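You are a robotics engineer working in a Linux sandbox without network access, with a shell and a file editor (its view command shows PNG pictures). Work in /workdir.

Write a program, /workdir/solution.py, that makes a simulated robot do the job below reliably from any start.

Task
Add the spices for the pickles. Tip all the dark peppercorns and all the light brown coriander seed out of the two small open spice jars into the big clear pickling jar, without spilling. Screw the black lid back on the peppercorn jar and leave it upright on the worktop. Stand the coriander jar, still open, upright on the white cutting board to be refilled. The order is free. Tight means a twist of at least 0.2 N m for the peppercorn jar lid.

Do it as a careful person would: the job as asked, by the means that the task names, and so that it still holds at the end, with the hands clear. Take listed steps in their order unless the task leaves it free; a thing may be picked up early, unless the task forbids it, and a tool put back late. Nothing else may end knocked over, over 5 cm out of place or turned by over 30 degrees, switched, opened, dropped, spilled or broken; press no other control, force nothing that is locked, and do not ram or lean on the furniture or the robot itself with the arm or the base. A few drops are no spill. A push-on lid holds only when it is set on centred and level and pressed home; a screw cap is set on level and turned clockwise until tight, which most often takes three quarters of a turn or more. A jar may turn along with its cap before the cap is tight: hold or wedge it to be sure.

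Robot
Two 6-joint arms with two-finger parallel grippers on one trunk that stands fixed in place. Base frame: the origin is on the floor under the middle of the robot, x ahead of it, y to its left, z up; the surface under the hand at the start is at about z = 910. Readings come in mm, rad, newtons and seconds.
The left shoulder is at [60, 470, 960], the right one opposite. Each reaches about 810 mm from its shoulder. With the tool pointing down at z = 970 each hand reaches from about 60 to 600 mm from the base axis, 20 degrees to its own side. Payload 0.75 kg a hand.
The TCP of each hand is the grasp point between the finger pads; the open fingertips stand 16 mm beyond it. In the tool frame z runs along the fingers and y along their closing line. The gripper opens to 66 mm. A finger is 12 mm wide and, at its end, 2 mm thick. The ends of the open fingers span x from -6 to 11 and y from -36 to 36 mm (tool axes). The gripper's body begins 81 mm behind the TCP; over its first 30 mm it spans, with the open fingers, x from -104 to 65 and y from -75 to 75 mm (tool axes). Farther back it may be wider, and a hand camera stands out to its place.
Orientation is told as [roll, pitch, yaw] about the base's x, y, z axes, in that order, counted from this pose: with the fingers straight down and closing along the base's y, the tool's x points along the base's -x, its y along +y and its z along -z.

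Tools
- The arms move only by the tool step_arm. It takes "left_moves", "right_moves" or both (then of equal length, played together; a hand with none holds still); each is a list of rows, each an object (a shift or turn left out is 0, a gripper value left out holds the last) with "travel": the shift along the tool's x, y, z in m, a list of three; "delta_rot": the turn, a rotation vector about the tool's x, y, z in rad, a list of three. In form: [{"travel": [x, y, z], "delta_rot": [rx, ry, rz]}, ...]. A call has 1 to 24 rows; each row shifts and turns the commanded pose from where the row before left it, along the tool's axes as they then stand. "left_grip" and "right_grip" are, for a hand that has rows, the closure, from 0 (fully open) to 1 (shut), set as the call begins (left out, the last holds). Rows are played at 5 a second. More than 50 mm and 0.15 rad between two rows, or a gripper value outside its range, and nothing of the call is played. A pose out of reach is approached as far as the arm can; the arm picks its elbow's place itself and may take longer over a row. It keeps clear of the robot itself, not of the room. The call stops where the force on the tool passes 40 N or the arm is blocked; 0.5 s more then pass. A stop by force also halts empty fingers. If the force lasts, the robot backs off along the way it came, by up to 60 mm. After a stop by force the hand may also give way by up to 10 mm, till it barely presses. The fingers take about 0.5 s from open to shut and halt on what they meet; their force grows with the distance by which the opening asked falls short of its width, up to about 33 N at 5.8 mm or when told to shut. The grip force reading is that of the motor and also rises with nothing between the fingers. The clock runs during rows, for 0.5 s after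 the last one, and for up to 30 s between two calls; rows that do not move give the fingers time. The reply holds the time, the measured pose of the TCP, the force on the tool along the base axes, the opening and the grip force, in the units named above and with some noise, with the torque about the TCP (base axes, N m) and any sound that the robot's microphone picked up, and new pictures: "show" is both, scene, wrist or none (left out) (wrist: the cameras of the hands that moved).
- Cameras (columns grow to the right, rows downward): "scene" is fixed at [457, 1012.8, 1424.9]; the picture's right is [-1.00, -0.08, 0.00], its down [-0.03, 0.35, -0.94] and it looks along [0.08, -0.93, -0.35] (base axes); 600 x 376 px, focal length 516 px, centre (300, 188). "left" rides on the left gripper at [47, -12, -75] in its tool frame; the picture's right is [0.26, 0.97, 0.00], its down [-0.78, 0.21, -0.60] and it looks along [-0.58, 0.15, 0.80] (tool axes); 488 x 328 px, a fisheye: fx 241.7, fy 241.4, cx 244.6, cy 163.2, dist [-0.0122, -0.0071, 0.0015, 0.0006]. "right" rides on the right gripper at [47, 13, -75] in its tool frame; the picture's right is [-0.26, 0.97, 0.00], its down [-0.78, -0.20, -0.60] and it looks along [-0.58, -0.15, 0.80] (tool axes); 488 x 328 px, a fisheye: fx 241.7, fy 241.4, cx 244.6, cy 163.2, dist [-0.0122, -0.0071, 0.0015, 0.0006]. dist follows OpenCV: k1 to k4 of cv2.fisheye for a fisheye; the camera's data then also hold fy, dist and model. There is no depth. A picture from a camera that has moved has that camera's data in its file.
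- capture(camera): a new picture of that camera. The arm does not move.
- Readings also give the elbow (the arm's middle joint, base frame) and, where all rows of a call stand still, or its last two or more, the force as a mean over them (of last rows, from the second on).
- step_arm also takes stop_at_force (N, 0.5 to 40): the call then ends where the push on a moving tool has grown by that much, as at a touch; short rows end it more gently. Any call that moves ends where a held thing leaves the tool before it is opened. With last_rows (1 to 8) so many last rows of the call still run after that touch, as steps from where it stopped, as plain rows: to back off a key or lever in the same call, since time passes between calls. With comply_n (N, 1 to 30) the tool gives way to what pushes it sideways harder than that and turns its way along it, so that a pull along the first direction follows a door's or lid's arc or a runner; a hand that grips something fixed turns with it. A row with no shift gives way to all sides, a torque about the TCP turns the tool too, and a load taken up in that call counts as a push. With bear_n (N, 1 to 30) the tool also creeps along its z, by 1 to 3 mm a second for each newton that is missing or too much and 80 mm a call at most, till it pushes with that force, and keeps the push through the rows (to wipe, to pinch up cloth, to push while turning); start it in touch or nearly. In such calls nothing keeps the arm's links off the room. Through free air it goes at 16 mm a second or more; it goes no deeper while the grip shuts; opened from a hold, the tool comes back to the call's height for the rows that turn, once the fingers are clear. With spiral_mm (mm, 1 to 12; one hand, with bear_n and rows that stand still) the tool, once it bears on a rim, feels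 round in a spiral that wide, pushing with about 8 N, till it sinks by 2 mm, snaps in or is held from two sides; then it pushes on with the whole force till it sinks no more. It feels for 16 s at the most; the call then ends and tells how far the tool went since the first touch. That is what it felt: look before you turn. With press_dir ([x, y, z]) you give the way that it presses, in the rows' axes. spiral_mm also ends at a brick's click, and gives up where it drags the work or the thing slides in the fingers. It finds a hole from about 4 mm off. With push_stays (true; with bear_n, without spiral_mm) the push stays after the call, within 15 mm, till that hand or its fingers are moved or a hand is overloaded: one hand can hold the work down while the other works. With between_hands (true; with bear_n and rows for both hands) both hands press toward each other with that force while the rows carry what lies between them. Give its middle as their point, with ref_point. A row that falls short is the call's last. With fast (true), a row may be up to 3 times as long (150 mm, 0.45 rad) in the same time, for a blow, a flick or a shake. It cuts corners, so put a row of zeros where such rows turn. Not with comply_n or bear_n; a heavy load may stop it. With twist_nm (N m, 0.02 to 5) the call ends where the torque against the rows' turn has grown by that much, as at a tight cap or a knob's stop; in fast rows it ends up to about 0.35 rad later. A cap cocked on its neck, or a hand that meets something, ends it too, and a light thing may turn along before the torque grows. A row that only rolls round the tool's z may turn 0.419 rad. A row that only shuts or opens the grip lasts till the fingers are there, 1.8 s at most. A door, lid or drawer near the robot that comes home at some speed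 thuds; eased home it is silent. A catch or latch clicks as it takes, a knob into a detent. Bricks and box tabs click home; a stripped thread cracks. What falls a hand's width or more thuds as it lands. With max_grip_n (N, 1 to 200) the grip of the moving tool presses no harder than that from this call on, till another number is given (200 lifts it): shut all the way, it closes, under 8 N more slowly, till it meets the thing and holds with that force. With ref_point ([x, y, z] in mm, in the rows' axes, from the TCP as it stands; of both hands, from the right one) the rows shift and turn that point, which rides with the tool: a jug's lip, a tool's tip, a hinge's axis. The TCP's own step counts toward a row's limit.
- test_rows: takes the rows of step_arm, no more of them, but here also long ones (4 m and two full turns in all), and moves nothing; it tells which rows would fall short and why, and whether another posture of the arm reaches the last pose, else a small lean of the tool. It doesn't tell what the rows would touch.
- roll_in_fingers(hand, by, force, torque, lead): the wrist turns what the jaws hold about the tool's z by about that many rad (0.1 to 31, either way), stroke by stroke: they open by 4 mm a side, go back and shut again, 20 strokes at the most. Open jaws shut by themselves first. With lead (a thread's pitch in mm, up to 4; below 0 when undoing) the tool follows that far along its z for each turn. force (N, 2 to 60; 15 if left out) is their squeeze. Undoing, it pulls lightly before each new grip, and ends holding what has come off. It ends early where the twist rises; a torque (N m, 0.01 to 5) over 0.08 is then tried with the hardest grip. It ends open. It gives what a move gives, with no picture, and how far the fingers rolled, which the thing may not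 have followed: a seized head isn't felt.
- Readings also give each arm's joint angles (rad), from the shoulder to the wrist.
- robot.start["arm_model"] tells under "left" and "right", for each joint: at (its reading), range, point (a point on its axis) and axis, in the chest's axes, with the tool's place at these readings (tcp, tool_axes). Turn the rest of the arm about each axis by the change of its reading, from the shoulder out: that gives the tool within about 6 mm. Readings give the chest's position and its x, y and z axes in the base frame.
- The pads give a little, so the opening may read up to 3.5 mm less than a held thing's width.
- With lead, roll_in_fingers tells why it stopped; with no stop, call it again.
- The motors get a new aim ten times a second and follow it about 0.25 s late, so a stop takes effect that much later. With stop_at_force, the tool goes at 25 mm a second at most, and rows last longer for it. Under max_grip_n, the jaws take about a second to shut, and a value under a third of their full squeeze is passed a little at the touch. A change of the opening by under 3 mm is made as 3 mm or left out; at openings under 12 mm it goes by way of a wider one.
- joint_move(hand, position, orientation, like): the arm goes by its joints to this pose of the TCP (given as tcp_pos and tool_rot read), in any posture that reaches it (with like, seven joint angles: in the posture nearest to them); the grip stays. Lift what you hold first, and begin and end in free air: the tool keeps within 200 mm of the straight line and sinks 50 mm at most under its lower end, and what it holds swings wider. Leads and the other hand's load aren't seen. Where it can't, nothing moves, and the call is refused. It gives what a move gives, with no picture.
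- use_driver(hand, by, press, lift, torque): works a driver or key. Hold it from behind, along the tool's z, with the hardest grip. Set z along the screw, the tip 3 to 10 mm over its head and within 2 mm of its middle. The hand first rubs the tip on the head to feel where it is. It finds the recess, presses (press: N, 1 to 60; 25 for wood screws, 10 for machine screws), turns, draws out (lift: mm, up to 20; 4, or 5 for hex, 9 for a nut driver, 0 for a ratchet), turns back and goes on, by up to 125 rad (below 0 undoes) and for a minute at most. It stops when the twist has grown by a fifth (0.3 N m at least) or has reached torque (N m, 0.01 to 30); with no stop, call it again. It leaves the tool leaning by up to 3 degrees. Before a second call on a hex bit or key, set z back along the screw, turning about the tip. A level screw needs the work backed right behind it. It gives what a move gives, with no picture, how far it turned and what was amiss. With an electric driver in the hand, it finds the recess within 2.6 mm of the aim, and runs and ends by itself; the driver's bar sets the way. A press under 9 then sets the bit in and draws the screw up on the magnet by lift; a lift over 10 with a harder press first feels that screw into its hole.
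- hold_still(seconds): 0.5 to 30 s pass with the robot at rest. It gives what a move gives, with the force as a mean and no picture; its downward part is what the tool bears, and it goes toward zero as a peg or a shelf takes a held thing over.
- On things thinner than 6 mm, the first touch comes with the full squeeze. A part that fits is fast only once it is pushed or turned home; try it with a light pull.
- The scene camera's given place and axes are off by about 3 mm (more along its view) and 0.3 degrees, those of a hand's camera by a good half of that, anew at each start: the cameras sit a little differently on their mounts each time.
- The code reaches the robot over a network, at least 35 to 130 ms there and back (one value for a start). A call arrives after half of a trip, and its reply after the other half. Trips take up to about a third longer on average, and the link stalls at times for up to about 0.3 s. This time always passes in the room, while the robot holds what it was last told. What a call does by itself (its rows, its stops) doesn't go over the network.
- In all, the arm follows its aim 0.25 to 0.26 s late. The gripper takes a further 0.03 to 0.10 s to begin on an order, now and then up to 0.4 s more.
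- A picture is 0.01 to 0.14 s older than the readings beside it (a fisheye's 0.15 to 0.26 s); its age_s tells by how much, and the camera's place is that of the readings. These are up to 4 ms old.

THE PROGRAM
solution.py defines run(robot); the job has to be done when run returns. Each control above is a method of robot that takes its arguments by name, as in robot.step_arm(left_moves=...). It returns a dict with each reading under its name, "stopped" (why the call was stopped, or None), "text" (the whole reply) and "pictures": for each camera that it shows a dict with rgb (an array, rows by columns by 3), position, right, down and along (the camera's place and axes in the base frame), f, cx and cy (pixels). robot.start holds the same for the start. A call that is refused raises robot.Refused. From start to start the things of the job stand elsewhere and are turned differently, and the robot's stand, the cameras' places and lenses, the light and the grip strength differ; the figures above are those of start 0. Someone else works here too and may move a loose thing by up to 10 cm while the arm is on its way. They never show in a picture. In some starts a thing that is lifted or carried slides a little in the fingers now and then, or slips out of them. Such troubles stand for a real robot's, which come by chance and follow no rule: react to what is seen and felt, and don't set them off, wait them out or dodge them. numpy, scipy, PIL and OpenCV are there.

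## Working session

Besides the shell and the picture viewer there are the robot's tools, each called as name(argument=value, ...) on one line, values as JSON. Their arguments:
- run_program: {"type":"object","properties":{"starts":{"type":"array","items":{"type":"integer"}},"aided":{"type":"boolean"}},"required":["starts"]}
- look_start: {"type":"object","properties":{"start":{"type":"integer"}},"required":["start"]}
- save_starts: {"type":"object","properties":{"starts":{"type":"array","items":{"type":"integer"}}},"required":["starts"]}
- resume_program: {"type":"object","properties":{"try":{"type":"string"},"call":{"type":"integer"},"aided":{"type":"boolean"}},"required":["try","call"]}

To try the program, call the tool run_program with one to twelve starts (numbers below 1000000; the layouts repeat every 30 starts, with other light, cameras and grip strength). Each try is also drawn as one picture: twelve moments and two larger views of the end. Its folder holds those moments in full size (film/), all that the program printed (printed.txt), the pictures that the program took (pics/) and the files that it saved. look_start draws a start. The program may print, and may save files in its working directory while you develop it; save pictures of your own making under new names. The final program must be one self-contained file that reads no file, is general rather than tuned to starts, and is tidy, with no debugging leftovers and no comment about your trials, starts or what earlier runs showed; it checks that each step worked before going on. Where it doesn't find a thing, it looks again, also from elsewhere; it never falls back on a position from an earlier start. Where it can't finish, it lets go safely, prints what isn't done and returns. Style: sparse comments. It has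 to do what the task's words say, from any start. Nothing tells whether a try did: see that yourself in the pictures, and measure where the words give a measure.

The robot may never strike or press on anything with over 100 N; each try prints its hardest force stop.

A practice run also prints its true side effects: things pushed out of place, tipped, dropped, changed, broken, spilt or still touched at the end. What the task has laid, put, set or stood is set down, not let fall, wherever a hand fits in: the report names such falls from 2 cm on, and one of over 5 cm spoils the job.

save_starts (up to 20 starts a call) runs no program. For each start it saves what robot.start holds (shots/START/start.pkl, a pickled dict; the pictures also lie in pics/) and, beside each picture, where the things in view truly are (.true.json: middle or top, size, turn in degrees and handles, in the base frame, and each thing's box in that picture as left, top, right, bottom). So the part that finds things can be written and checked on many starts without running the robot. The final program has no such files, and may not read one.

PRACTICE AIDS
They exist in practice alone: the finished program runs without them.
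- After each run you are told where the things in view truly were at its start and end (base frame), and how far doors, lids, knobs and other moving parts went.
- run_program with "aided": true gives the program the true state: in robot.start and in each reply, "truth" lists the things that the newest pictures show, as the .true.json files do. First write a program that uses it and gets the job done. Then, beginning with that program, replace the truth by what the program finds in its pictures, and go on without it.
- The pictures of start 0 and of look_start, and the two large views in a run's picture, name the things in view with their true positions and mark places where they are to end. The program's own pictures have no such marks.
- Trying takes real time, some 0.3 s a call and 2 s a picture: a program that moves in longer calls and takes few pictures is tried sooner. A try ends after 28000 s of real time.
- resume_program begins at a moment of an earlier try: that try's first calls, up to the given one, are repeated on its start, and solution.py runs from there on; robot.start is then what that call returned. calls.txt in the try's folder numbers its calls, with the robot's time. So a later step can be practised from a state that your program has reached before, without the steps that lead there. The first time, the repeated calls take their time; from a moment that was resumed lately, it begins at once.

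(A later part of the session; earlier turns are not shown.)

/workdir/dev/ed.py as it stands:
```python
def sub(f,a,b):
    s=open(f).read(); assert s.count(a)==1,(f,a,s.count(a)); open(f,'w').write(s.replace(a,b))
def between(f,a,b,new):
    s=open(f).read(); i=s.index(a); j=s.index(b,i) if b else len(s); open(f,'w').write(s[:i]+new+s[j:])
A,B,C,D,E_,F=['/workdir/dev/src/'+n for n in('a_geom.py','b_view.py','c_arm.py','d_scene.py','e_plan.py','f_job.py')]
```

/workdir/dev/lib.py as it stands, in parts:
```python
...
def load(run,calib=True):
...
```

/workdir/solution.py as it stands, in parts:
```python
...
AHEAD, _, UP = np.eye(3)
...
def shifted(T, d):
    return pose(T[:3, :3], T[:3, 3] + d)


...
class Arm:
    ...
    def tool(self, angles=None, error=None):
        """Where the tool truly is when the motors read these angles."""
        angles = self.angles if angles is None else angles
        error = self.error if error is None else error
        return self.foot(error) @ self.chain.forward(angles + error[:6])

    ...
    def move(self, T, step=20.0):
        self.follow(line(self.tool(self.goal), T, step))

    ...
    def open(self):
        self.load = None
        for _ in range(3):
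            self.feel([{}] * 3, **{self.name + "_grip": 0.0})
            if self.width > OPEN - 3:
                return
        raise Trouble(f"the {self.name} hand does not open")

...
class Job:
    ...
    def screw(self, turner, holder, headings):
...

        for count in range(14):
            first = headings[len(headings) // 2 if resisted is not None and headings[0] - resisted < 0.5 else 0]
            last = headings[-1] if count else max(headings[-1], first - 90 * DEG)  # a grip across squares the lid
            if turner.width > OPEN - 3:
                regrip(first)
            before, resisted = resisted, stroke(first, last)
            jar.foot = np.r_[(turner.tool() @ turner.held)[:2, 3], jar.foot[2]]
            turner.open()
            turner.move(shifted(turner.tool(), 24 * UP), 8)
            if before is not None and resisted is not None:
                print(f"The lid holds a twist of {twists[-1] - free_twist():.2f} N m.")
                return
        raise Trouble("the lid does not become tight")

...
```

View /workdir/pics/s.png

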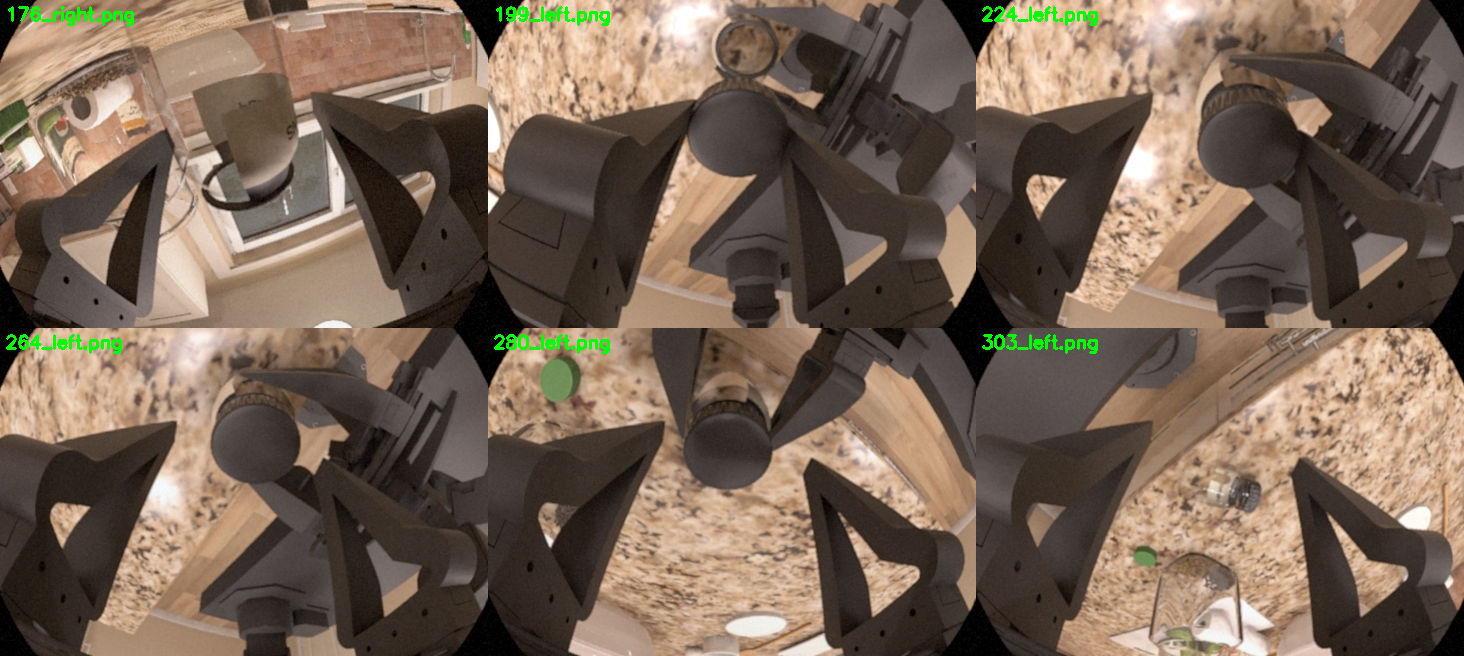

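```bash
cd /workdir/dev; python3 - <<'EOF'
from ed import *
sub(F,"""            turner.open()
            turner.move(shifted(turner.tool(), 24 * UP), 8)
            if before is not None and resisted is not None:
""","""            done = before is not None and resisted is not None
            turner.open()
            turner.move(shifted(turner.tool(), (50 if done else 24) * UP), 8)
            if done:
""")
EOF
cat src/[a-y]_*.py > ../solution.py; cd ..; python3 -m py_compile solution.py && awk 'length>120' solution.py; diff solution.py dev/final_v4.py; cp solution.py dev/final_v5.py; grep -n "#" solution.py; grep -n "open(\|pickle\|truth\|import" solution.py
```

```text
1558d1557
<             done = before is not None and resisted is not None
1560,1561c1559,1560
<             turner.move(shifted(turner.tool(), (50 if done else 24) * UP), 8)
<             if done:
---
>             turner.move(shifted(turner.tool(), 24 * UP), 8)
>             if before is not None and resisted is not None:
25:# ---------------------------------------------------------------- geometry
147:# ---------------------------------------------------------------- pictures
268:# ---------------------------------------------------------------- calibration
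270:ERROR_SPREAD = np.r_[np.array([2, 1, 1, 5, 2, 4]) * DEG,        # joint zeros
271:                     5, 5, 12, np.array([0.5, 0.5, 0.1]) * DEG,  # place of the arm's foot
272:                     2, 2, 2, np.full(3, 0.25 * DEG)]            # camera on its mount
371:# ---------------------------------------------------------------- one arm
373:DROOP = np.array([0, 13, -4, 0, 5, 0]) / 1000   # how far each joint rests from its aim, rad
374:STICK = np.array([2.5, 13, 6, 3, 4, 3]) / 1000  # and how far friction holds it back
377:HAND = np.array(                                # balls that cover the open hand: tool x, y, z, radius
421:        self.angles = fine if np.abs(fine - coarse).max() < 0.1 else coarse  # near a singular posture they differ
553:# ---------------------------------------------------------------- the things
640:SEATED = 85.5  # height of the lid's lower edge on the neck before it is turned
668:    bulk = [(80, 150, 0.25), (59, 190, 1)]  # its body is square: only the corners reach the outer drum
777:# ---------------------------------------------------------------- planning
779:APPROACH = 70.0  # the straight way in to a grip
781:ENOUGH = 9.0     # margins are mm of clearance or hundredths of a rad of joint travel, whichever is less
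782:TIGHTEST = -5.0  # where nothing else is possible: the drums and the clutter are drawn generously
796:REACHING_GRIPS = [grip(-18, 48, 8), grip(-32, 46, 8), grip(-45, 44, 8)]  # a jar held so can only be laid down
831:        self.blocked = []  # places where a thing could not be set down
995:# ---------------------------------------------------------------- the job
997:SURVEY = [  # x, y to the arm's side, z, azimuth inward, dip, roll
1001:TIGHT = 0.26  # N m beyond the twist of a freely turning lid
1002:LYING = [  # flat, or propped on a lid
1004:PUT_ERROR = 6.0  # how far a thing may come to stand from where it was to be put
1020:        self.capped = capped_jar()  # takes the place of the lid and the peppercorn jar once they are joined
1030:    # ---- seeing
1156:            self.pepper.unsure |= thing is self.lid and self.rests(self.pepper)  # it may have fallen on the lid
1203:    # ---- moving things
1341:    # ---- the steps
1477:        def over(height, aside=1.5):  # seen from one side, the lid seems that much farther off than it is
1505:            if lid_place()[2] > before + 0.4 * LIFT:  # else the thread has caught it after all
1553:            last = headings[-1] if count else max(headings[-1], first - 90 * DEG)  # a grip across squares the lid
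1573:    # ---- when something goes wrong
1587:        if thing and thing is not self.lid and arm.squeeze > 8 and 28 < arm.width < 40:  # caught by its neck
6:import functools
7:import itertools
8:import math
10:import cv2
11:import numpy as np
12:from scipy import ndimage
13:from scipy.spatial.transform import Rotation
540:    def open(self):
1258:                arm.open()
1269:        arm.open()
1559:            turner.open()
```

run_program(starts=[452,457,458,461,462,463,465,467,470,473,477,479])

```text
start 452: the program ran to its end; ended at 608 s after 303 calls; force stops 0; side effects: none; picture: runs/047_start452/film.png
truly, at the start (base frame, mm): peppercorn jar middle [428.0, 315.0, 956.0], turned 157.0 degrees; pickling jar middle [504.0, 76.0, 1005.0], turned 25.0 degrees; coriander jar middle [366.0, -132.0, 956.0], turned -22.0 degrees; cutting board top [699.0, -310.0, 920.0], turned -90.0 degrees; peppercorn jar lid middle [380.0, 170.0, 917.0], turned -90.0 degrees; pickling cucumber middle [610.0, -287.0, 934.0], turned -132.0 degrees; top drawer middle [509.0, 478.0, 784.0], slid to 0.0 (shut 0.0, open 475.0); jar lid middle [650.0, 390.0, 916.0], turned -90.0 degrees
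truly, at the end (base frame, mm): peppercorn jar middle [317.0, 104.0, 956.0], turned 177.0 degrees; pickling jar middle [504.0, 76.0, 1005.0], turned 25.0 degrees; coriander jar middle [646.0, -418.0, 966.0], turned -42.0 degrees; cutting board top [699.0, -310.0, 920.0], turned -90.0 degrees; peppercorn jar lid middle [317.0, 104.0, 999.0], turned -11.0 degrees; pickling cucumber middle [610.0, -287.0, 934.0], turned -132.0 degrees; top drawer middle [509.0, 478.0, 784.0], slid to 0.0 (shut 0.0, open 475.0); jar lid middle [650.0, 390.0, 916.0], turned -90.0 degrees
truly, parts that move: top drawer slides from 0 (shut) to 475 (open) mm: 0 at the start, 0 to 0 on the way, 0 at the end; kitchen scale tare button slides from 0 (shut) to 2 (open) mm: -0 at the start, -0 to -0 on the way, -0 at the end; browning dial turns from 0 (shut) to 250 (open) degrees: 0 at the start, 0 to 0 on the way, 0 at the end; cancel button slides from 0 (shut) to 2 (open) mm: -0 at the start, -0 to -0 on the way, -0 at the end; second drawer slides from 0 (shut) to 475 (open) mm: 0 at the start, 0 to 0 on the way, 0 at the end
Trouble: stopped in row 4 (right hand): the held thing left the tool; the commanded pose is now the measured one
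The lid holds a twist of 0.44 N m.
All steps are done.

start 457: the program ran to its end; ended at 565 s after 300 calls; force stops 0; side effects: none; picture: runs/047_start457/film.png
truly, at the start (base frame, mm): peppercorn jar middle [464.0, 227.0, 956.0], turned 138.0 degrees; pickling jar middle [468.0, 33.0, 1005.0], turned 85.0 degrees; coriander jar middle [441.0, -121.0, 956.0], turned 159.0 degrees; cutting board top [699.0, -310.0, 920.0], turned -90.0 degrees; peppercorn jar lid middle [380.0, 170.0, 917.0], turned -90.0 degrees; pickling cucumber middle [610.0, -287.0, 934.0], turned -132.0 degrees; top drawer middle [509.0, 478.0, 784.0], slid to 0.0 (shut 0.0, open 475.0); jar lid middle [650.0, 390.0, 916.0], turned -90.0 degrees
truly, at the end (base frame, mm): peppercorn jar middle [328.0, 149.0, 956.0], turned 120.0 degrees; pickling jar middle [468.0, 33.0, 1005.0], turned 85.0 degrees; coriander jar middle [647.0, -412.0, 966.0], turned 135.0 degrees; cutting board top [699.0, -310.0, 920.0], turned -90.0 degrees; peppercorn jar lid middle [328.0, 149.0, 999.0], turned -30.0 degrees; pickling cucumber middle [610.0, -287.0, 934.0], turned -132.0 degrees; jar lid middle [650.0, 390.0, 916.0], turned -90.0 degrees
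truly, parts that move: top drawer slides from 0 (shut) to 475 (open) mm: 0 at the start, 0 to 0 on the way, 0 at the end; kitchen scale tare button slides from 0 (shut) to 2 (open) mm: -0 at the start, -0 to -0 on the way, -0 at the end; browning dial turns from 0 (shut) to 250 (open) degrees: 0 at the start, 0 to 0 on the way, 0 at the end; cancel button slides from 0 (shut) to 2 (open) mm: -0 at the start, -0 to -0 on the way, -0 at the end
The lid holds a twist of 0.45 N m.
All steps are done.

start 458: the program ran to its end; ended at 526 s after 264 calls; force stops 0; side effects: none; picture: runs/047_start458/film.png
truly, at the start (base frame, mm): peppercorn jar middle [435.0, 218.0, 956.0], turned -70.0 degrees; pickling jar middle [420.0, 54.0, 1005.0], turned -177.0 degrees; coriander jar middle [377.0, -95.0, 956.0], turned 158.0 degrees; peppercorn jar lid middle [330.0, 220.0, 917.0], turned -90.0 degrees; jar lid middle [600.0, 440.0, 916.0], turned -90.0 degrees; kitchen scale tare button middle [574.0, 665.0, 929.0], slid to -0.0 (shut 0.0, open 2.0); pickling cucumber middle [560.0, -237.0, 934.0], turned -132.0 degrees
truly, at the end (base frame, mm): peppercorn jar middle [263.0, 264.0, 956.0], turned -42.0 degrees; pickling jar middle [420.0, 54.0, 1005.0], turned -177.0 degrees; coriander jar middle [585.0, -366.0, 966.0], turned 127.0 degrees; peppercorn jar lid middle [263.0, 264.0, 999.0], turned 136.0 degrees; jar lid middle [600.0, 440.0, 916.0], turned -90.0 degrees; kitchen scale tare button middle [574.0, 665.0, 929.0], slid to -0.0 (shut 0.0, open 2.0); pickling cucumber middle [560.0, -237.0, 934.0], turned -132.0 degrees; top drawer middle [459.0, 528.0, 784.0], slid to 0.0 (shut 0.0, open 475.0)
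truly, parts that move: kitchen scale tare button slides from 0 (shut) to 2 (open) mm: -0 at the start, -0 to -0 on the way, -0 at the end; wall cupboard light button slides from 0 (shut) to 2 (open) mm: -0 at the start, -0 to -0 on the way, -0 at the end; top drawer slides from 0 (shut) to 475 (open) mm: 0 at the start, 0 to 0 on the way, 0 at the end
The lid holds a twist of 0.39 N m.
All steps are done.

start 461: the program ran to its end; ended at 597 s after 311 calls; force stops 0; side effects: none; picture: runs/047_start461/film.png
truly, at the start (base frame, mm): peppercorn jar middle [399.0, 165.0, 956.0], turned -6.0 degrees; pickling jar middle [417.0, -16.0, 1005.0], turned 6.0 degrees; coriander jar middle [402.0, -236.0, 956.0], turned 133.0 degrees; cutting board top [649.0, -360.0, 920.0], turned -90.0 degrees; pickling cucumber middle [560.0, -337.0, 934.0], turned -132.0 degrees; kitchen scale tare button middle [574.0, 565.0, 929.0], slid to -0.0 (shut 0.0, open 2.0); pickling cucumber middle [536.0, -239.0, 935.0], turned -112.0 degrees; jar lid middle [600.0, 340.0, 916.0], turned -90.0 degrees; pickling cucumber middle [567.0, -255.0, 934.0], turned -113.0 degrees; peppercorn jar lid middle [330.0, 120.0, 917.0], turned -90.0 degrees; cutting board middle [649.0, -379.0, 915.0], turned -89.0 degrees; pickling cucumber middle [661.0, -361.0, 935.0], turned -174.0 degrees
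truly, at the end (base frame, mm): peppercorn jar middle [357.0, 196.0, 956.0], turned -16.0 degrees; pickling jar middle [417.0, -16.0, 1005.0], turned 6.0 degrees; coriander jar middle [610.0, -462.0, 966.0], turned 125.0 degrees; cutting board top [649.0, -360.0, 920.0], turned -90.0 degrees; peppercorn jar lid middle [357.0, 196.0, 999.0], turned -24.0 degrees; pickling cucumber middle [560.0, -337.0, 934.0], turned -132.0 degrees; pickling cucumber middle [536.0, -239.0, 935.0], turned -112.0 degrees; jar lid middle [600.0, 340.0, 916.0], turned -90.0 degrees; pickling cucumber middle [567.0, -255.0, 934.0], turned -113.0 degrees; cutting board middle [649.0, -379.0, 915.0], turned -89.0 degrees; pickling cucumber middle [661.0, -361.0, 935.0], turned -174.0 degrees
truly, parts that move: kitchen scale tare button slides from 0 (shut) to 2 (open) mm: -0 at the start, -0 to -0 on the way, -0 at the end; top drawer slides from 0 (shut) to 475 (open) mm: 0 at the start, 0 to 0 on the way, 0 at the end; browning dial turns from 0 (shut) to 250 (open) degrees: 0 at the start, 0 to 0 on the way, 0 at the end; cancel button slides from 0 (shut) to 2 (open) mm: -0 at the start, -0 to -0 on the way, -0 at the end
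Trouble: the peppercorn jar has slipped out of the fingers
The lid holds a twist of 0.31 N m.
All steps are done.

start 462: the program ran to its end; ended at 554 s after 283 calls; force stops 0; side effects: none; picture: runs/047_start462/film.png
truly, at the start (base frame, mm): peppercorn jar middle [402.0, 313.0, 956.0], turned -46.0 degrees; pickling jar middle [489.0, 76.0, 1005.0], turned -14.0 degrees; coriander jar middle [437.0, -161.0, 956.0], turned -45.0 degrees; cutting board top [699.0, -310.0, 920.0], turned -90.0 degrees; peppercorn jar lid middle [380.0, 170.0, 917.0], turned -90.0 degrees; pickling cucumber middle [610.0, -287.0, 934.0], turned -132.0 degrees; top drawer middle [509.0, 478.0, 784.0], slid to 0.0 (shut 0.0, open 475.0); jar lid middle [650.0, 390.0, 916.0], turned -90.0 degrees
truly, at the end (base frame, mm): peppercorn jar middle [329.0, 104.0, 956.0], turned 3.0 degrees; pickling jar middle [489.0, 76.0, 1005.0], turned -14.0 degrees; coriander jar middle [632.0, -420.0, 966.0], turned -58.0 degrees; cutting board top [699.0, -310.0, 920.0], turned -90.0 degrees; peppercorn jar lid middle [329.0, 104.0, 999.0], turned -27.0 degrees; pickling cucumber middle [610.0, -287.0, 934.0], turned -132.0 degrees; jar lid middle [650.0, 390.0, 916.0], turned -90.0 degrees
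truly, parts that move: top drawer slides from 0 (shut) to 475 (open) mm: 0 at the start, 0 to 0 on the way, 0 at the end; kitchen scale tare button slides from 0 (shut) to 2 (open) mm: -0 at the start, -0 to -0 on the way, -0 at the end; browning dial turns from 0 (shut) to 250 (open) degrees: 0 at the start, 0 to 0 on the way, 0 at the end; second drawer slides from 0 (shut) to 475 (open) mm: 0 at the start, 0 to 0 on the way, 0 at the end
The lid holds a twist of 0.43 N m.
All steps are done.

start 463: the program ran to its end; ended at 526 s after 274 calls; force stops 0; side effects: none; picture: runs/047_start463/film.png
truly, at the start (base frame, mm): peppercorn jar middle [465.0, 179.0, 956.0], turned -11.0 degrees; pickling jar middle [454.0, 17.0, 1005.0], turned -10.0 degrees; coriander jar middle [350.0, -199.0, 956.0], turned 31.0 degrees; cutting board top [649.0, -360.0, 920.0], turned -90.0 degrees; kitchen scale tare button middle [574.0, 565.0, 929.0], slid to -0.0 (shut 0.0, open 2.0); pickling cucumber middle [560.0, -337.0, 934.0], turned -132.0 degrees; jar lid middle [600.0, 340.0, 916.0], turned -90.0 degrees; peppercorn jar lid middle [330.0, 120.0, 917.0], turned -90.0 degrees; cutting board middle [649.0, -379.0, 915.0], turned -89.0 degrees; pickling cucumber middle [661.0, -361.0, 935.0], turned -174.0 degrees
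truly, at the end (base frame, mm): peppercorn jar middle [347.0, 192.0, 956.0], turned -20.0 degrees; pickling jar middle [454.0, 17.0, 1005.0], turned -10.0 degrees; coriander jar middle [599.0, -466.0, 966.0], turned 17.0 degrees; cutting board top [649.0, -360.0, 920.0], turned -90.0 degrees; peppercorn jar lid middle [347.0, 192.0, 999.0], turned 132.0 degrees; pickling cucumber middle [560.0, -337.0, 934.0], turned -132.0 degrees; jar lid middle [600.0, 340.0, 916.0], turned -90.0 degrees; cutting board middle [649.0, -379.0, 915.0], turned -89.0 degrees; pickling cucumber middle [661.0, -361.0, 935.0], turned -174.0 degrees; pickling cucumber middle [659.0, -313.0, 936.0], turned 173.0 degrees
truly, parts that move: kitchen scale tare button slides from 0 (shut) to 2 (open) mm: -0 at the start, -0 to -0 on the way, -0 at the end; top drawer slides from 0 (shut) to 475 (open) mm: 0 at the start, 0 to 0 on the way, 0 at the end; browning dial turns from 0 (shut) to 250 (open) degrees: 0 at the start, 0 to 0 on the way, 0 at the end; cancel button slides from 0 (shut) to 2 (open) mm: -0 at the start, -0 to -0 on the way, -0 at the end
The lid holds a twist of 0.34 N m.
All steps are done.

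start 465: the program ran to its end; ended at 489 s after 254 calls; force stops 0; side effects: none; picture: runs/047_start465/film.png
truly, at the start (base frame, mm): peppercorn jar middle [391.0, 227.0, 956.0], turned 88.0 degrees; pickling jar middle [448.0, -10.0, 1005.0], turned -3.0 degrees; coriander jar middle [387.0, -139.0, 956.0], turned -51.0 degrees; cutting board top [649.0, -360.0, 920.0], turned -90.0 degrees; kitchen scale tare button middle [574.0, 565.0, 929.0], slid to -0.0 (shut 0.0, open 2.0); pickling cucumber middle [560.0, -337.0, 934.0], turned -132.0 degrees; jar lid middle [600.0, 340.0, 916.0], turned -90.0 degrees; pickling cucumber middle [567.0, -255.0, 934.0], turned -113.0 degrees; peppercorn jar lid middle [330.0, 120.0, 917.0], turned -90.0 degrees; cutting board middle [649.0, -379.0, 915.0], turned -89.0 degrees; pickling cucumber middle [661.0, -361.0, 935.0], turned -174.0 degrees
truly, at the end (base frame, mm): peppercorn jar middle [342.0, 200.0, 956.0], turned 80.0 degrees; pickling jar middle [448.0, -10.0, 1005.0], turned -3.0 degrees; coriander jar middle [606.0, -465.0, 966.0], turned -62.0 degrees; cutting board top [649.0, -360.0, 920.0], turned -90.0 degrees; peppercorn jar lid middle [342.0, 200.0, 999.0], turned 122.0 degrees; pickling cucumber middle [560.0, -337.0, 934.0], turned -132.0 degrees; jar lid middle [600.0, 340.0, 916.0], turned -90.0 degrees; pickling cucumber middle [567.0, -255.0, 934.0], turned -113.0 degrees; cutting board middle [649.0, -379.0, 915.0], turned -89.0 degrees; pickling cucumber middle [661.0, -361.0, 935.0], turned -174.0 degrees
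truly, parts that move: kitchen scale tare button slides from 0 (shut) to 2 (open) mm: -0 at the start, -0 to -0 on the way, -0 at the end; top drawer slides from 0 (shut) to 475 (open) mm: 0 at the start, 0 to 0 on the way, 0 at the end; browning dial turns from 0 (shut) to 250 (open) degrees: 0 at the start, 0 to 0 on the way, 0 at the end; cancel button slides from 0 (shut) to 2 (open) mm: -0 at the start, -0 to -0 on the way, -0 at the end
The lid holds a twist of 0.36 N m.
All steps are done.

start 467: the program ran to its end; ended at 490 s after 241 calls; force stops 0; side effects: none; picture: runs/047_start467/film.png
truly, at the start (base frame, mm): peppercorn jar middle [385.0, 232.0, 956.0], turned 14.0 degrees; pickling jar middle [460.0, 0.0, 1005.0], turned 87.0 degrees; coriander jar middle [407.0, -206.0, 956.0], turned -150.0 degrees; cutting board top [699.0, -310.0, 920.0], turned -90.0 degrees; peppercorn jar lid middle [380.0, 170.0, 917.0], turned -90.0 degrees; pickling cucumber middle [610.0, -287.0, 934.0], turned -132.0 degrees; top drawer middle [509.0, 478.0, 784.0], slid to 0.0 (shut 0.0, open 475.0); jar lid middle [650.0, 390.0, 916.0], turned -90.0 degrees
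truly, at the end (base frame, mm): peppercorn jar middle [316.0, 100.0, 956.0], turned 28.0 degrees; pickling jar middle [460.0, 0.0, 1005.0], turned 87.0 degrees; coriander jar middle [635.0, -418.0, 966.0], turned -160.0 degrees; cutting board top [699.0, -310.0, 920.0], turned -90.0 degrees; peppercorn jar lid middle [316.0, 100.0, 999.0], turned 108.0 degrees; pickling cucumber middle [610.0, -287.0, 934.0], turned -132.0 degrees; jar lid middle [650.0, 390.0, 916.0], turned -90.0 degrees
truly, parts that move: top drawer slides from 0 (shut) to 475 (open) mm: 0 at the start, 0 to 0 on the way, 0 at the end; kitchen scale tare button slides from 0 (shut) to 2 (open) mm: -0 at the start, -0 to -0 on the way, -0 at the end; browning dial turns from 0 (shut) to 250 (open) degrees: 0 at the start, 0 to 0 on the way, 0 at the end; cancel button slides from 0 (shut) to 2 (open) mm: -0 at the start, -0 to -0 on the way, -0 at the end; second drawer slides from 0 (shut) to 475 (open) mm: 0 at the start, 0 to 0 on the way, 0 at the end
The lid holds a twist of 0.35 N m.
All steps are done.

start 470: the program ran to its end; ended at 500 s after 269 calls; force stops 0; side effects: none; picture: runs/047_start470/film.png
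truly, at the start (base frame, mm): peppercorn jar middle [456.0, 150.0, 956.0], turned -40.0 degrees; pickling jar middle [417.0, -51.0, 1005.0], turned -90.0 degrees; coriander jar middle [454.0, -298.0, 956.0], turned -111.0 degrees; cutting board top [649.0, -360.0, 920.0], turned -90.0 degrees; kitchen scale tare button middle [574.0, 565.0, 929.0], slid to -0.0 (shut 0.0, open 2.0); pickling cucumber middle [560.0, -337.0, 934.0], turned -132.0 degrees; pickling cucumber middle [536.0, -239.0, 935.0], turned -112.0 degrees; jar lid middle [600.0, 340.0, 916.0], turned -90.0 degrees; pickling cucumber middle [567.0, -255.0, 934.0], turned -113.0 degrees; peppercorn jar lid middle [330.0, 120.0, 917.0], turned -90.0 degrees; cutting board middle [649.0, -379.0, 915.0], turned -89.0 degrees; pickling cucumber middle [661.0, -361.0, 935.0], turned -174.0 degrees
truly, at the end (base frame, mm): peppercorn jar middle [346.0, 202.0, 956.0], turned -17.0 degrees; pickling jar middle [417.0, -51.0, 1005.0], turned -90.0 degrees; coriander jar middle [609.0, -457.0, 966.0], turned -70.0 degrees; cutting board top [649.0, -360.0, 920.0], turned -90.0 degrees; peppercorn jar lid middle [346.0, 202.0, 999.0], turned -66.0 degrees; pickling cucumber middle [560.0, -337.0, 934.0], turned -132.0 degrees; pickling cucumber middle [536.0, -239.0, 935.0], turned -112.0 degrees; jar lid middle [600.0, 340.0, 916.0], turned -90.0 degrees; pickling cucumber middle [567.0, -255.0, 934.0], turned -113.0 degrees; cutting board middle [649.0, -379.0, 915.0], turned -89.0 degrees; pickling cucumber middle [661.0, -361.0, 935.0], turned -174.0 degrees
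truly, parts that move: kitchen scale tare button slides from 0 (shut) to 2 (open) mm: -0 at the start, -0 to -0 on the way, -0 at the end; top drawer slides from 0 (shut) to 475 (open) mm: 0 at the start, 0 to 0 on the way, 0 at the end; cancel button slides from 0 (shut) to 2 (open) mm: -0 at the start, -0 to -0 on the way, -0 at the end
The lid holds a twist of 0.38 N m.
All steps are done.

start 473: the program ran to its end; ended at 658 s after 351 calls; force stops 0; side effects: none; picture: runs/047_start473/film.png
truly, at the start (base frame, mm): peppercorn jar middle [377.0, 297.0, 956.0], turned 136.0 degrees; pickling jar middle [500.0, 172.0, 1005.0], turned 78.0 degrees; coriander jar middle [517.0, 58.0, 956.0], turned -84.0 degrees; cutting board top [699.0, -260.0, 920.0], turned -90.0 degrees; peppercorn jar lid middle [380.0, 220.0, 917.0], turned -90.0 degrees; jar lid middle [650.0, 440.0, 916.0], turned -90.0 degrees; top drawer middle [509.0, 528.0, 784.0], slid to 0.0 (shut 0.0, open 475.0); pickling cucumber middle [610.0, -237.0, 934.0], turned -132.0 degrees
truly, at the end (base frame, mm): peppercorn jar middle [335.0, 109.0, 956.0], turned 115.0 degrees; pickling jar middle [500.0, 172.0, 1005.0], turned 78.0 degrees; coriander jar middle [625.0, -370.0, 966.0], turned -95.0 degrees; cutting board top [699.0, -260.0, 920.0], turned -90.0 degrees; peppercorn jar lid middle [335.0, 109.0, 999.0], turned 102.0 degrees; jar lid middle [650.0, 440.0, 916.0], turned -90.0 degrees; top drawer middle [509.0, 528.0, 784.0], slid to 0.0 (shut 0.0, open 475.0); pickling cucumber middle [610.0, -237.0, 934.0], turned -132.0 degrees
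truly, parts that move: top drawer slides from 0 (shut) to 475 (open) mm: 0 at the start, 0 to 0 on the way, 0 at the end; kitchen scale tare button slides from 0 (shut) to 2 (open) mm: -0 at the start, -0 to -0 on the way, -0 at the end; second drawer slides from 0 (shut) to 475 (open) mm: 0 at the start, 0 to 0 on the way, 0 at the end
The lid holds a twist of 0.38 N m.
All steps are done.

start 477: the program ran to its end; ended at 524 s after 289 calls; force stops 0; side effects: none; picture: runs/047_start477/film.png
truly, at the start (base frame, mm): peppercorn jar middle [482.0, 268.0, 956.0], turned -119.0 degrees; pickling jar middle [509.0, -50.0, 1005.0], turned 98.0 degrees; coriander jar middle [559.0, -202.0, 956.0], turned -98.0 degrees; cutting board top [749.0, -360.0, 920.0], turned -90.0 degrees; peppercorn jar lid middle [430.0, 120.0, 917.0], turned -90.0 degrees; pickling cucumber middle [660.0, -337.0, 934.0], turned -132.0 degrees; kitchen scale tare button middle [674.0, 565.0, 929.0], slid to -0.0 (shut 0.0, open 2.0)
truly, at the end (base frame, mm): peppercorn jar middle [388.0, 199.0, 956.0], turned -133.0 degrees; pickling jar middle [509.0, -50.0, 1005.0], turned 98.0 degrees; coriander jar middle [690.0, -468.0, 966.0], turned -102.0 degrees; cutting board top [749.0, -360.0, 920.0], turned -90.0 degrees; peppercorn jar lid middle [388.0, 199.0, 999.0], turned -158.0 degrees; pickling cucumber middle [660.0, -337.0, 934.0], turned -132.0 degrees
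truly, parts that move: kitchen scale tare button slides from 0 (shut) to 2 (open) mm: -0 at the start, -0 to -0 on the way, -0 at the end; browning dial turns from 0 (shut) to 250 (open) degrees: 0 at the start, 0 to 0 on the way, 0 at the end; top drawer slides from 0 (shut) to 475 (open) mm: 0 at the start, 0 to 0 on the way, 0 at the end; second drawer slides from 0 (shut) to 475 (open) mm: 0 at the start, 0 to 0 on the way, 0 at the end
The lid holds a twist of 0.34 N m.
All steps are done.

start 479: the program ran to its end; ended at 509 s after 275 calls; force stops 0; side effects: none; picture: runs/047_start479/film.png
truly, at the start (base frame, mm): peppercorn jar middle [393.0, 258.0, 956.0], turned 16.0 degrees; pickling jar middle [464.0, -2.0, 1005.0], turned 168.0 degrees; coriander jar middle [396.0, -229.0, 956.0], turned 59.0 degrees; cutting board top [649.0, -360.0, 920.0], turned -90.0 degrees; pickling cucumber middle [560.0, -337.0, 934.0], turned -132.0 degrees; kitchen scale tare button middle [574.0, 565.0, 929.0], slid to -0.0 (shut 0.0, open 2.0); pickling cucumber middle [536.0, -239.0, 935.0], turned -112.0 degrees; jar lid middle [600.0, 340.0, 916.0], turned -90.0 degrees; top drawer middle [459.0, 428.0, 784.0], slid to 0.0 (shut 0.0, open 475.0); pickling cucumber middle [567.0, -255.0, 934.0], turned -113.0 degrees; peppercorn jar lid middle [330.0, 120.0, 917.0], turned -90.0 degrees; cutting board middle [649.0, -379.0, 915.0], turned -89.0 degrees; pickling cucumber middle [661.0, -361.0, 935.0], turned -174.0 degrees
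truly, at the end (base frame, mm): peppercorn jar middle [340.0, 203.0, 956.0], turned 5.0 degrees; pickling jar middle [464.0, -2.0, 1005.0], turned 168.0 degrees; coriander jar middle [597.0, -469.0, 966.0], turned 51.0 degrees; cutting board top [649.0, -360.0, 920.0], turned -90.0 degrees; peppercorn jar lid middle [340.0, 203.0, 999.0], turned -90.0 degrees; pickling cucumber middle [560.0, -337.0, 934.0], turned -132.0 degrees; pickling cucumber middle [536.0, -239.0, 935.0], turned -112.0 degrees; pickling cucumber middle [567.0, -255.0, 934.0], turned -113.0 degrees; jar lid middle [600.0, 340.0, 916.0], turned -90.0 degrees; top drawer middle [459.0, 428.0, 784.0], slid to 0.0 (shut 0.0, open 475.0); cutting board middle [649.0, -379.0, 915.0], turned -89.0 degrees; pickling cucumber middle [661.0, -361.0, 935.0], turned -174.0 degrees; pickling cucumber middle [659.0, -313.0, 936.0], turned 173.0 degrees
truly, parts that move: kitchen scale tare button slides from 0 (shut) to 2 (open) mm: -0 at the start, -0 to -0 on the way, -0 at the end; top drawer slides from 0 (shut) to 475 (open) mm: 0 at the start, 0 to 0 on the way, 0 at the end; browning dial turns from 0 (shut) to 250 (open) degrees: 0 at the start, 0 to 0 on the way, 0 at the end; cancel button slides from 0 (shut) to 2 (open) mm: -0 at the start, -0 to -0 on the way, -0 at the end
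The lid holds a twist of 0.32 N m.
All steps are done.
```

```bash
cd /workdir; cat > dev/t116.py <<'EOF'
import glob,json,cv2,numpy as np
E={452:((317,104),(646,-418)),457:((328,149),(647,-412)),458:((263,264),(585,-366)),461:((357,196),(610,-462)),462:((329,104),(632,-420)),463:((347,192),(599,-466)),465:((342,200),(606,-465)),467:((316,100),(635,-418)),470:((346,202),(609,-457)),473:((335,109),(625,-370)),477:((388,199),(690,-468)),479:((340,203),(597,-469))}
ims=[]
for s,(p,c) in E.items():
    fs=sorted(glob.glob(f'/workdir/runs/047_start{s}/pics/*t.json'))
    for nm,q in (('cor',np.r_[c,960.]),('pep',np.r_[p,950.])):
        best=None
        for f in fs:
            d=json.load(open(f)); v=q-d['position']; r=np.linalg.norm(v)
            loc=np.array([v@d['right'],v@d['down'],v@d['along']])
            if 130<r<215 and loc[2]>0.7*r and abs(v[2])<0.5*r: best=f,d,loc
        f,d,loc=best; off=np.hypot(*loc[:2]); u=loc[:2]/off*np.arctan2(off,loc[2])*d['f']+[d['cx'],d['cy']]
        im=cv2.getRectSubPix(cv2.imread(f[:-4]+'png'),(170,200),tuple(map(float,u)))[::-1,::-1]
        im=cv2.resize((255*(im/255.)**.8).astype(np.uint8),None,fx=1.15,fy=1.15); cv2.putText(im,f'{s} {nm}',(3,15),0,.5,(0,255,0),2); ims.append(im)
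cv2.imwrite('/workdir/pics/s.png',np.vstack([np.hstack(ims[i:i+8]) for i in range(0,24,8)]))
EOF
python3 dev/t116.py; cmp solution.py runs/047_start479/solution.py && echo same
```

```text
same
```

View /workdir/pics/s.png

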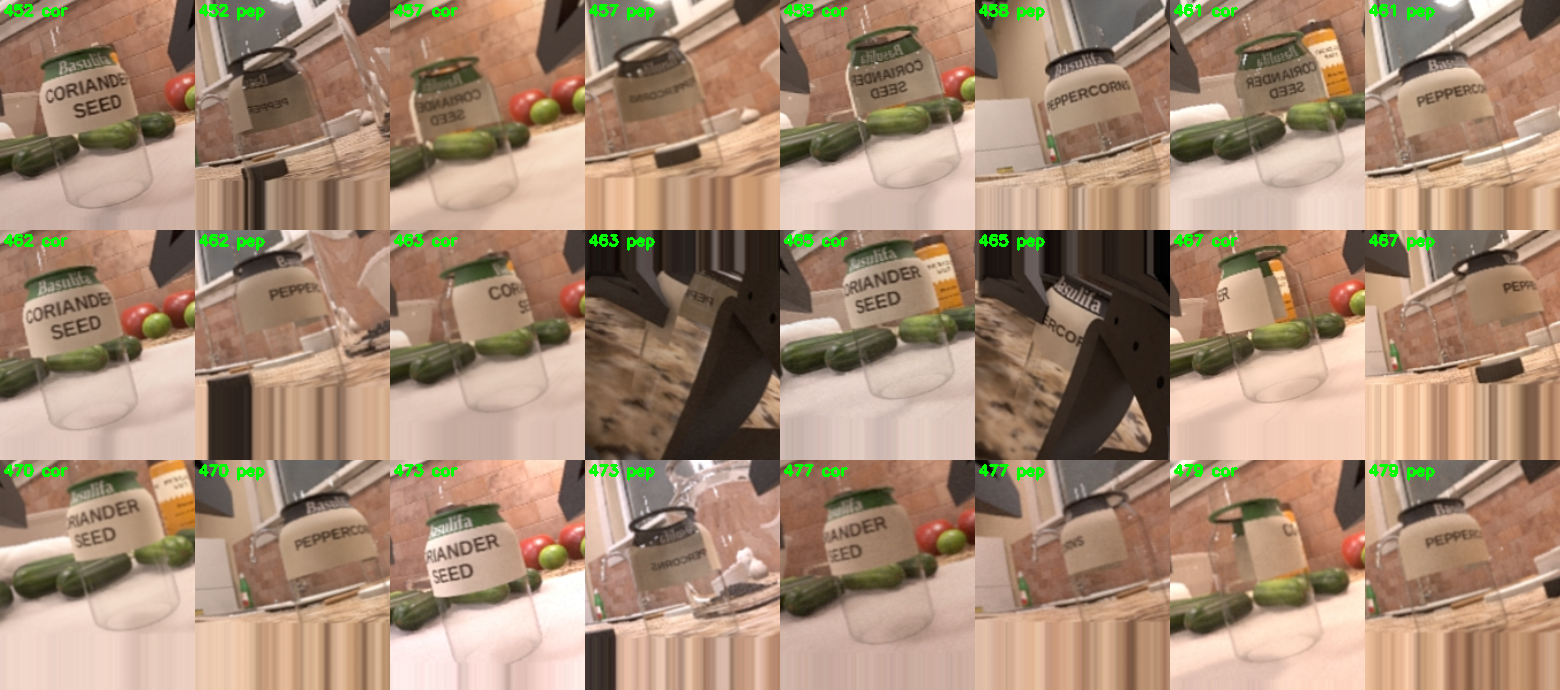

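View /workdir/runs/047_start452/film.png

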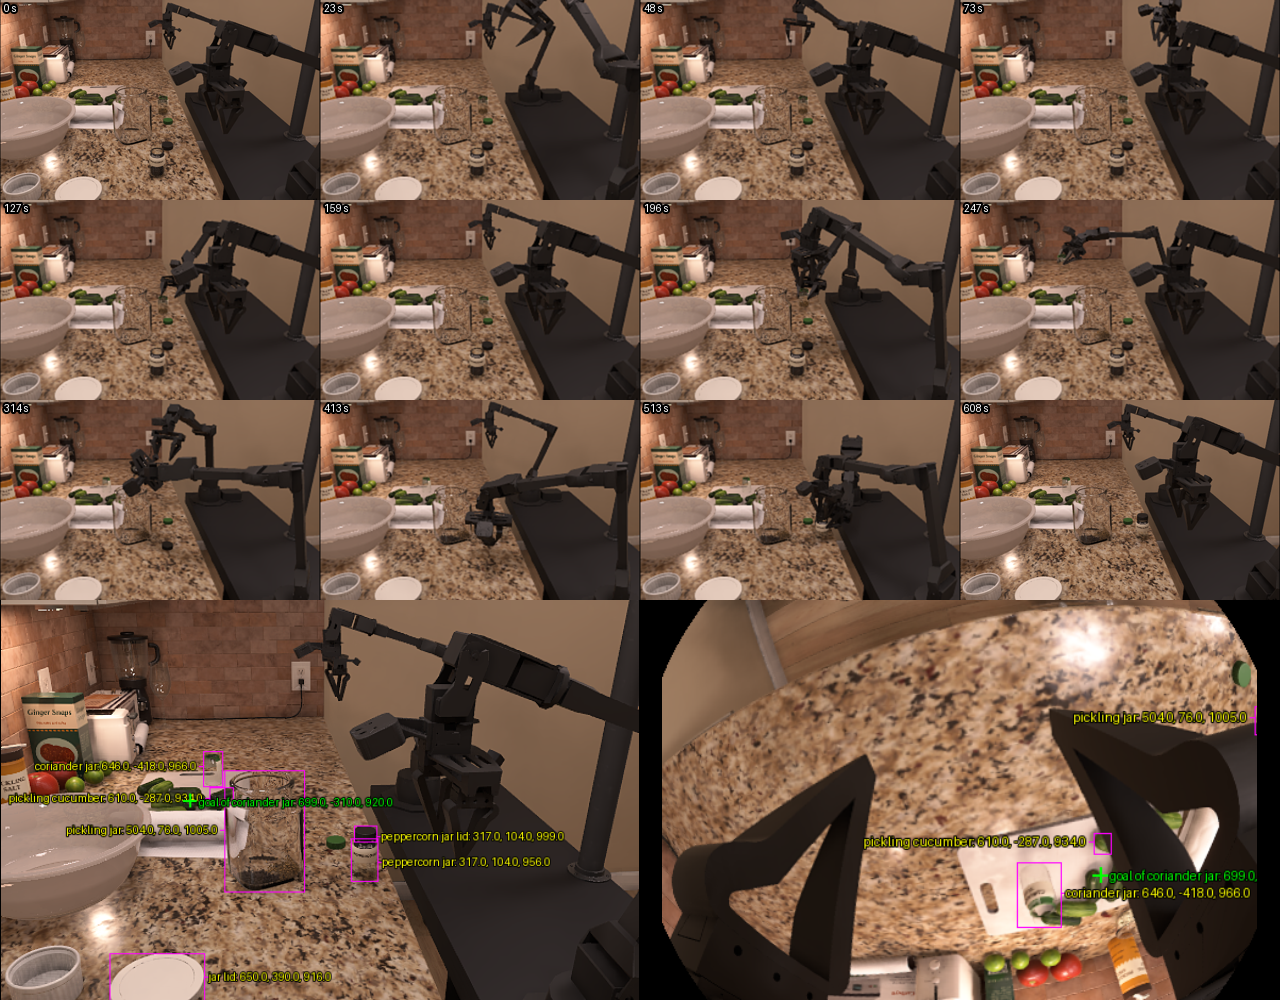

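```bash
cd /workdir; cat > dev/t117.py <<'EOF'
exec(open('/workdir/dev/t116.py').read().split('ims=[]')[0])
ims=[]
for s,(p,c) in E.items():
    fs=sorted(glob.glob(f'/workdir/runs/047_start{s}/pics/*t.json')); q=np.r_[p,935.]
    C=[]
    for f in fs[20:]:
        d=json.load(open(f)); v=q-d['position']; r=np.linalg.norm(v)
        loc=np.array([v@d['right'],v@d['down'],v@d['along']]); off=np.hypot(*loc[:2]); u=loc[:2]/off*np.arctan2(off,loc[2])*d['f']+[d['cx'],d['cy']]
        if 230<r<430 and 150<u[0]<340 and 40<u[1]<290 and 0.5*r<abs(v[2])<0.85*r: C.append((f,u,r))
    for f,u,r in C[-2:]:
        n=int(36000/r); im=cv2.getRectSubPix(cv2.imread(f[:-4]+'png'),(n,n),tuple(map(float,u)))[::-1,::-1]
        im=cv2.resize((255*(im/255.)**.8).astype(np.uint8),(195,195),interpolation=cv2.INTER_CUBIC); cv2.putText(im,f'{s} {f.split("/")[-1][:3]}',(3,15),0,.5,(0,255,0),2); ims.append(im)
while len(ims)%8: ims.append(0*ims[0])
cv2.imwrite('/workdir/pics/s.png',np.vstack([np.hstack(ims[i:i+8]) for i in range(0,len(ims),8)]))
EOF
python3 dev/t117.py
```

```text
(no output)
```

View /workdir/pics/s.png

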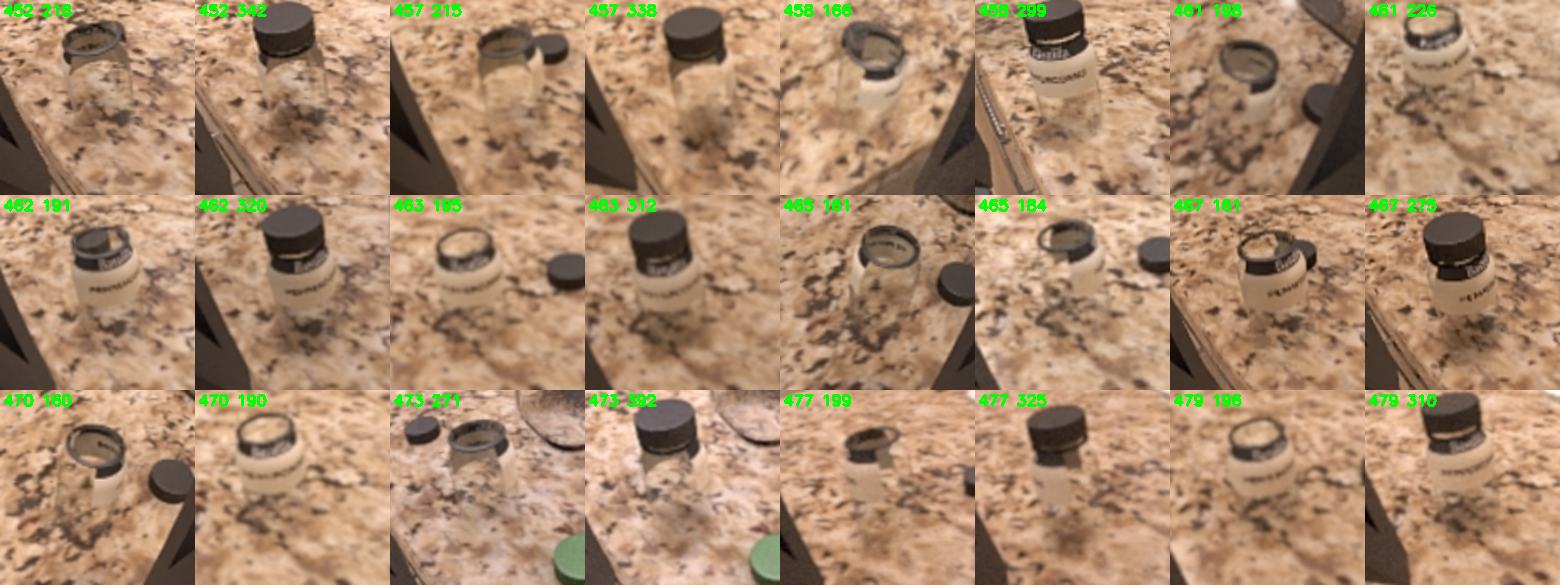

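```bash
cd /workdir/runs; for d in 034* 039* 042* 045* 047*; do f=$(grep -c "force on the tool" $d/printed.txt); s=$(grep -c "slipped\|left the tool" $d/printed.txt); o=$(grep -c "fallen over\|fell over" $d/printed.txt); n=$(grep -c "Not done" $d/printed.txt); [ $((f+s+o+n)) -gt 0 ] && echo $d force $f slip $s fell $o notdone $n; done; for d in */; do [ -f $d/log.pkl ] || echo -n "${d%%_*} "; done | tr ' ' '\n' | uniq -c | tr '\n' ' '; cmp ../solution.py ../dev/final_v5.py && echo final
```

```text
034_start300 force 0 slip 1 fell 0 notdone 0
034_start323 force 0 slip 0 fell 0 notdone 1
039_start369 force 0 slip 0 fell 0 notdone 1
042_start369 force 1 slip 0 fell 0 notdone 0
042_start394 force 1 slip 0 fell 0 notdone 0
042_start400 force 0 slip 1 fell 0 notdone 0
042_start404 force 0 slip 0 fell 0 notdone 1
042_start409 force 0 slip 1 fell 0 notdone 0
045_start404 force 0 slip 1 fell 0 notdone 0
045_start434 force 0 slip 1 fell 0 notdone 0
045_start440 force 0 slip 1 fell 1 notdone 0
045_start447 force 1 slip 0 fell 1 notdone 0
047_start452 force 0 slip 1 fell 0 notdone 0
047_start461 force 0 slip 1 fell 0 notdone 0
     12 034      12 039       1 040      12 042      12 045      12 047 final
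```

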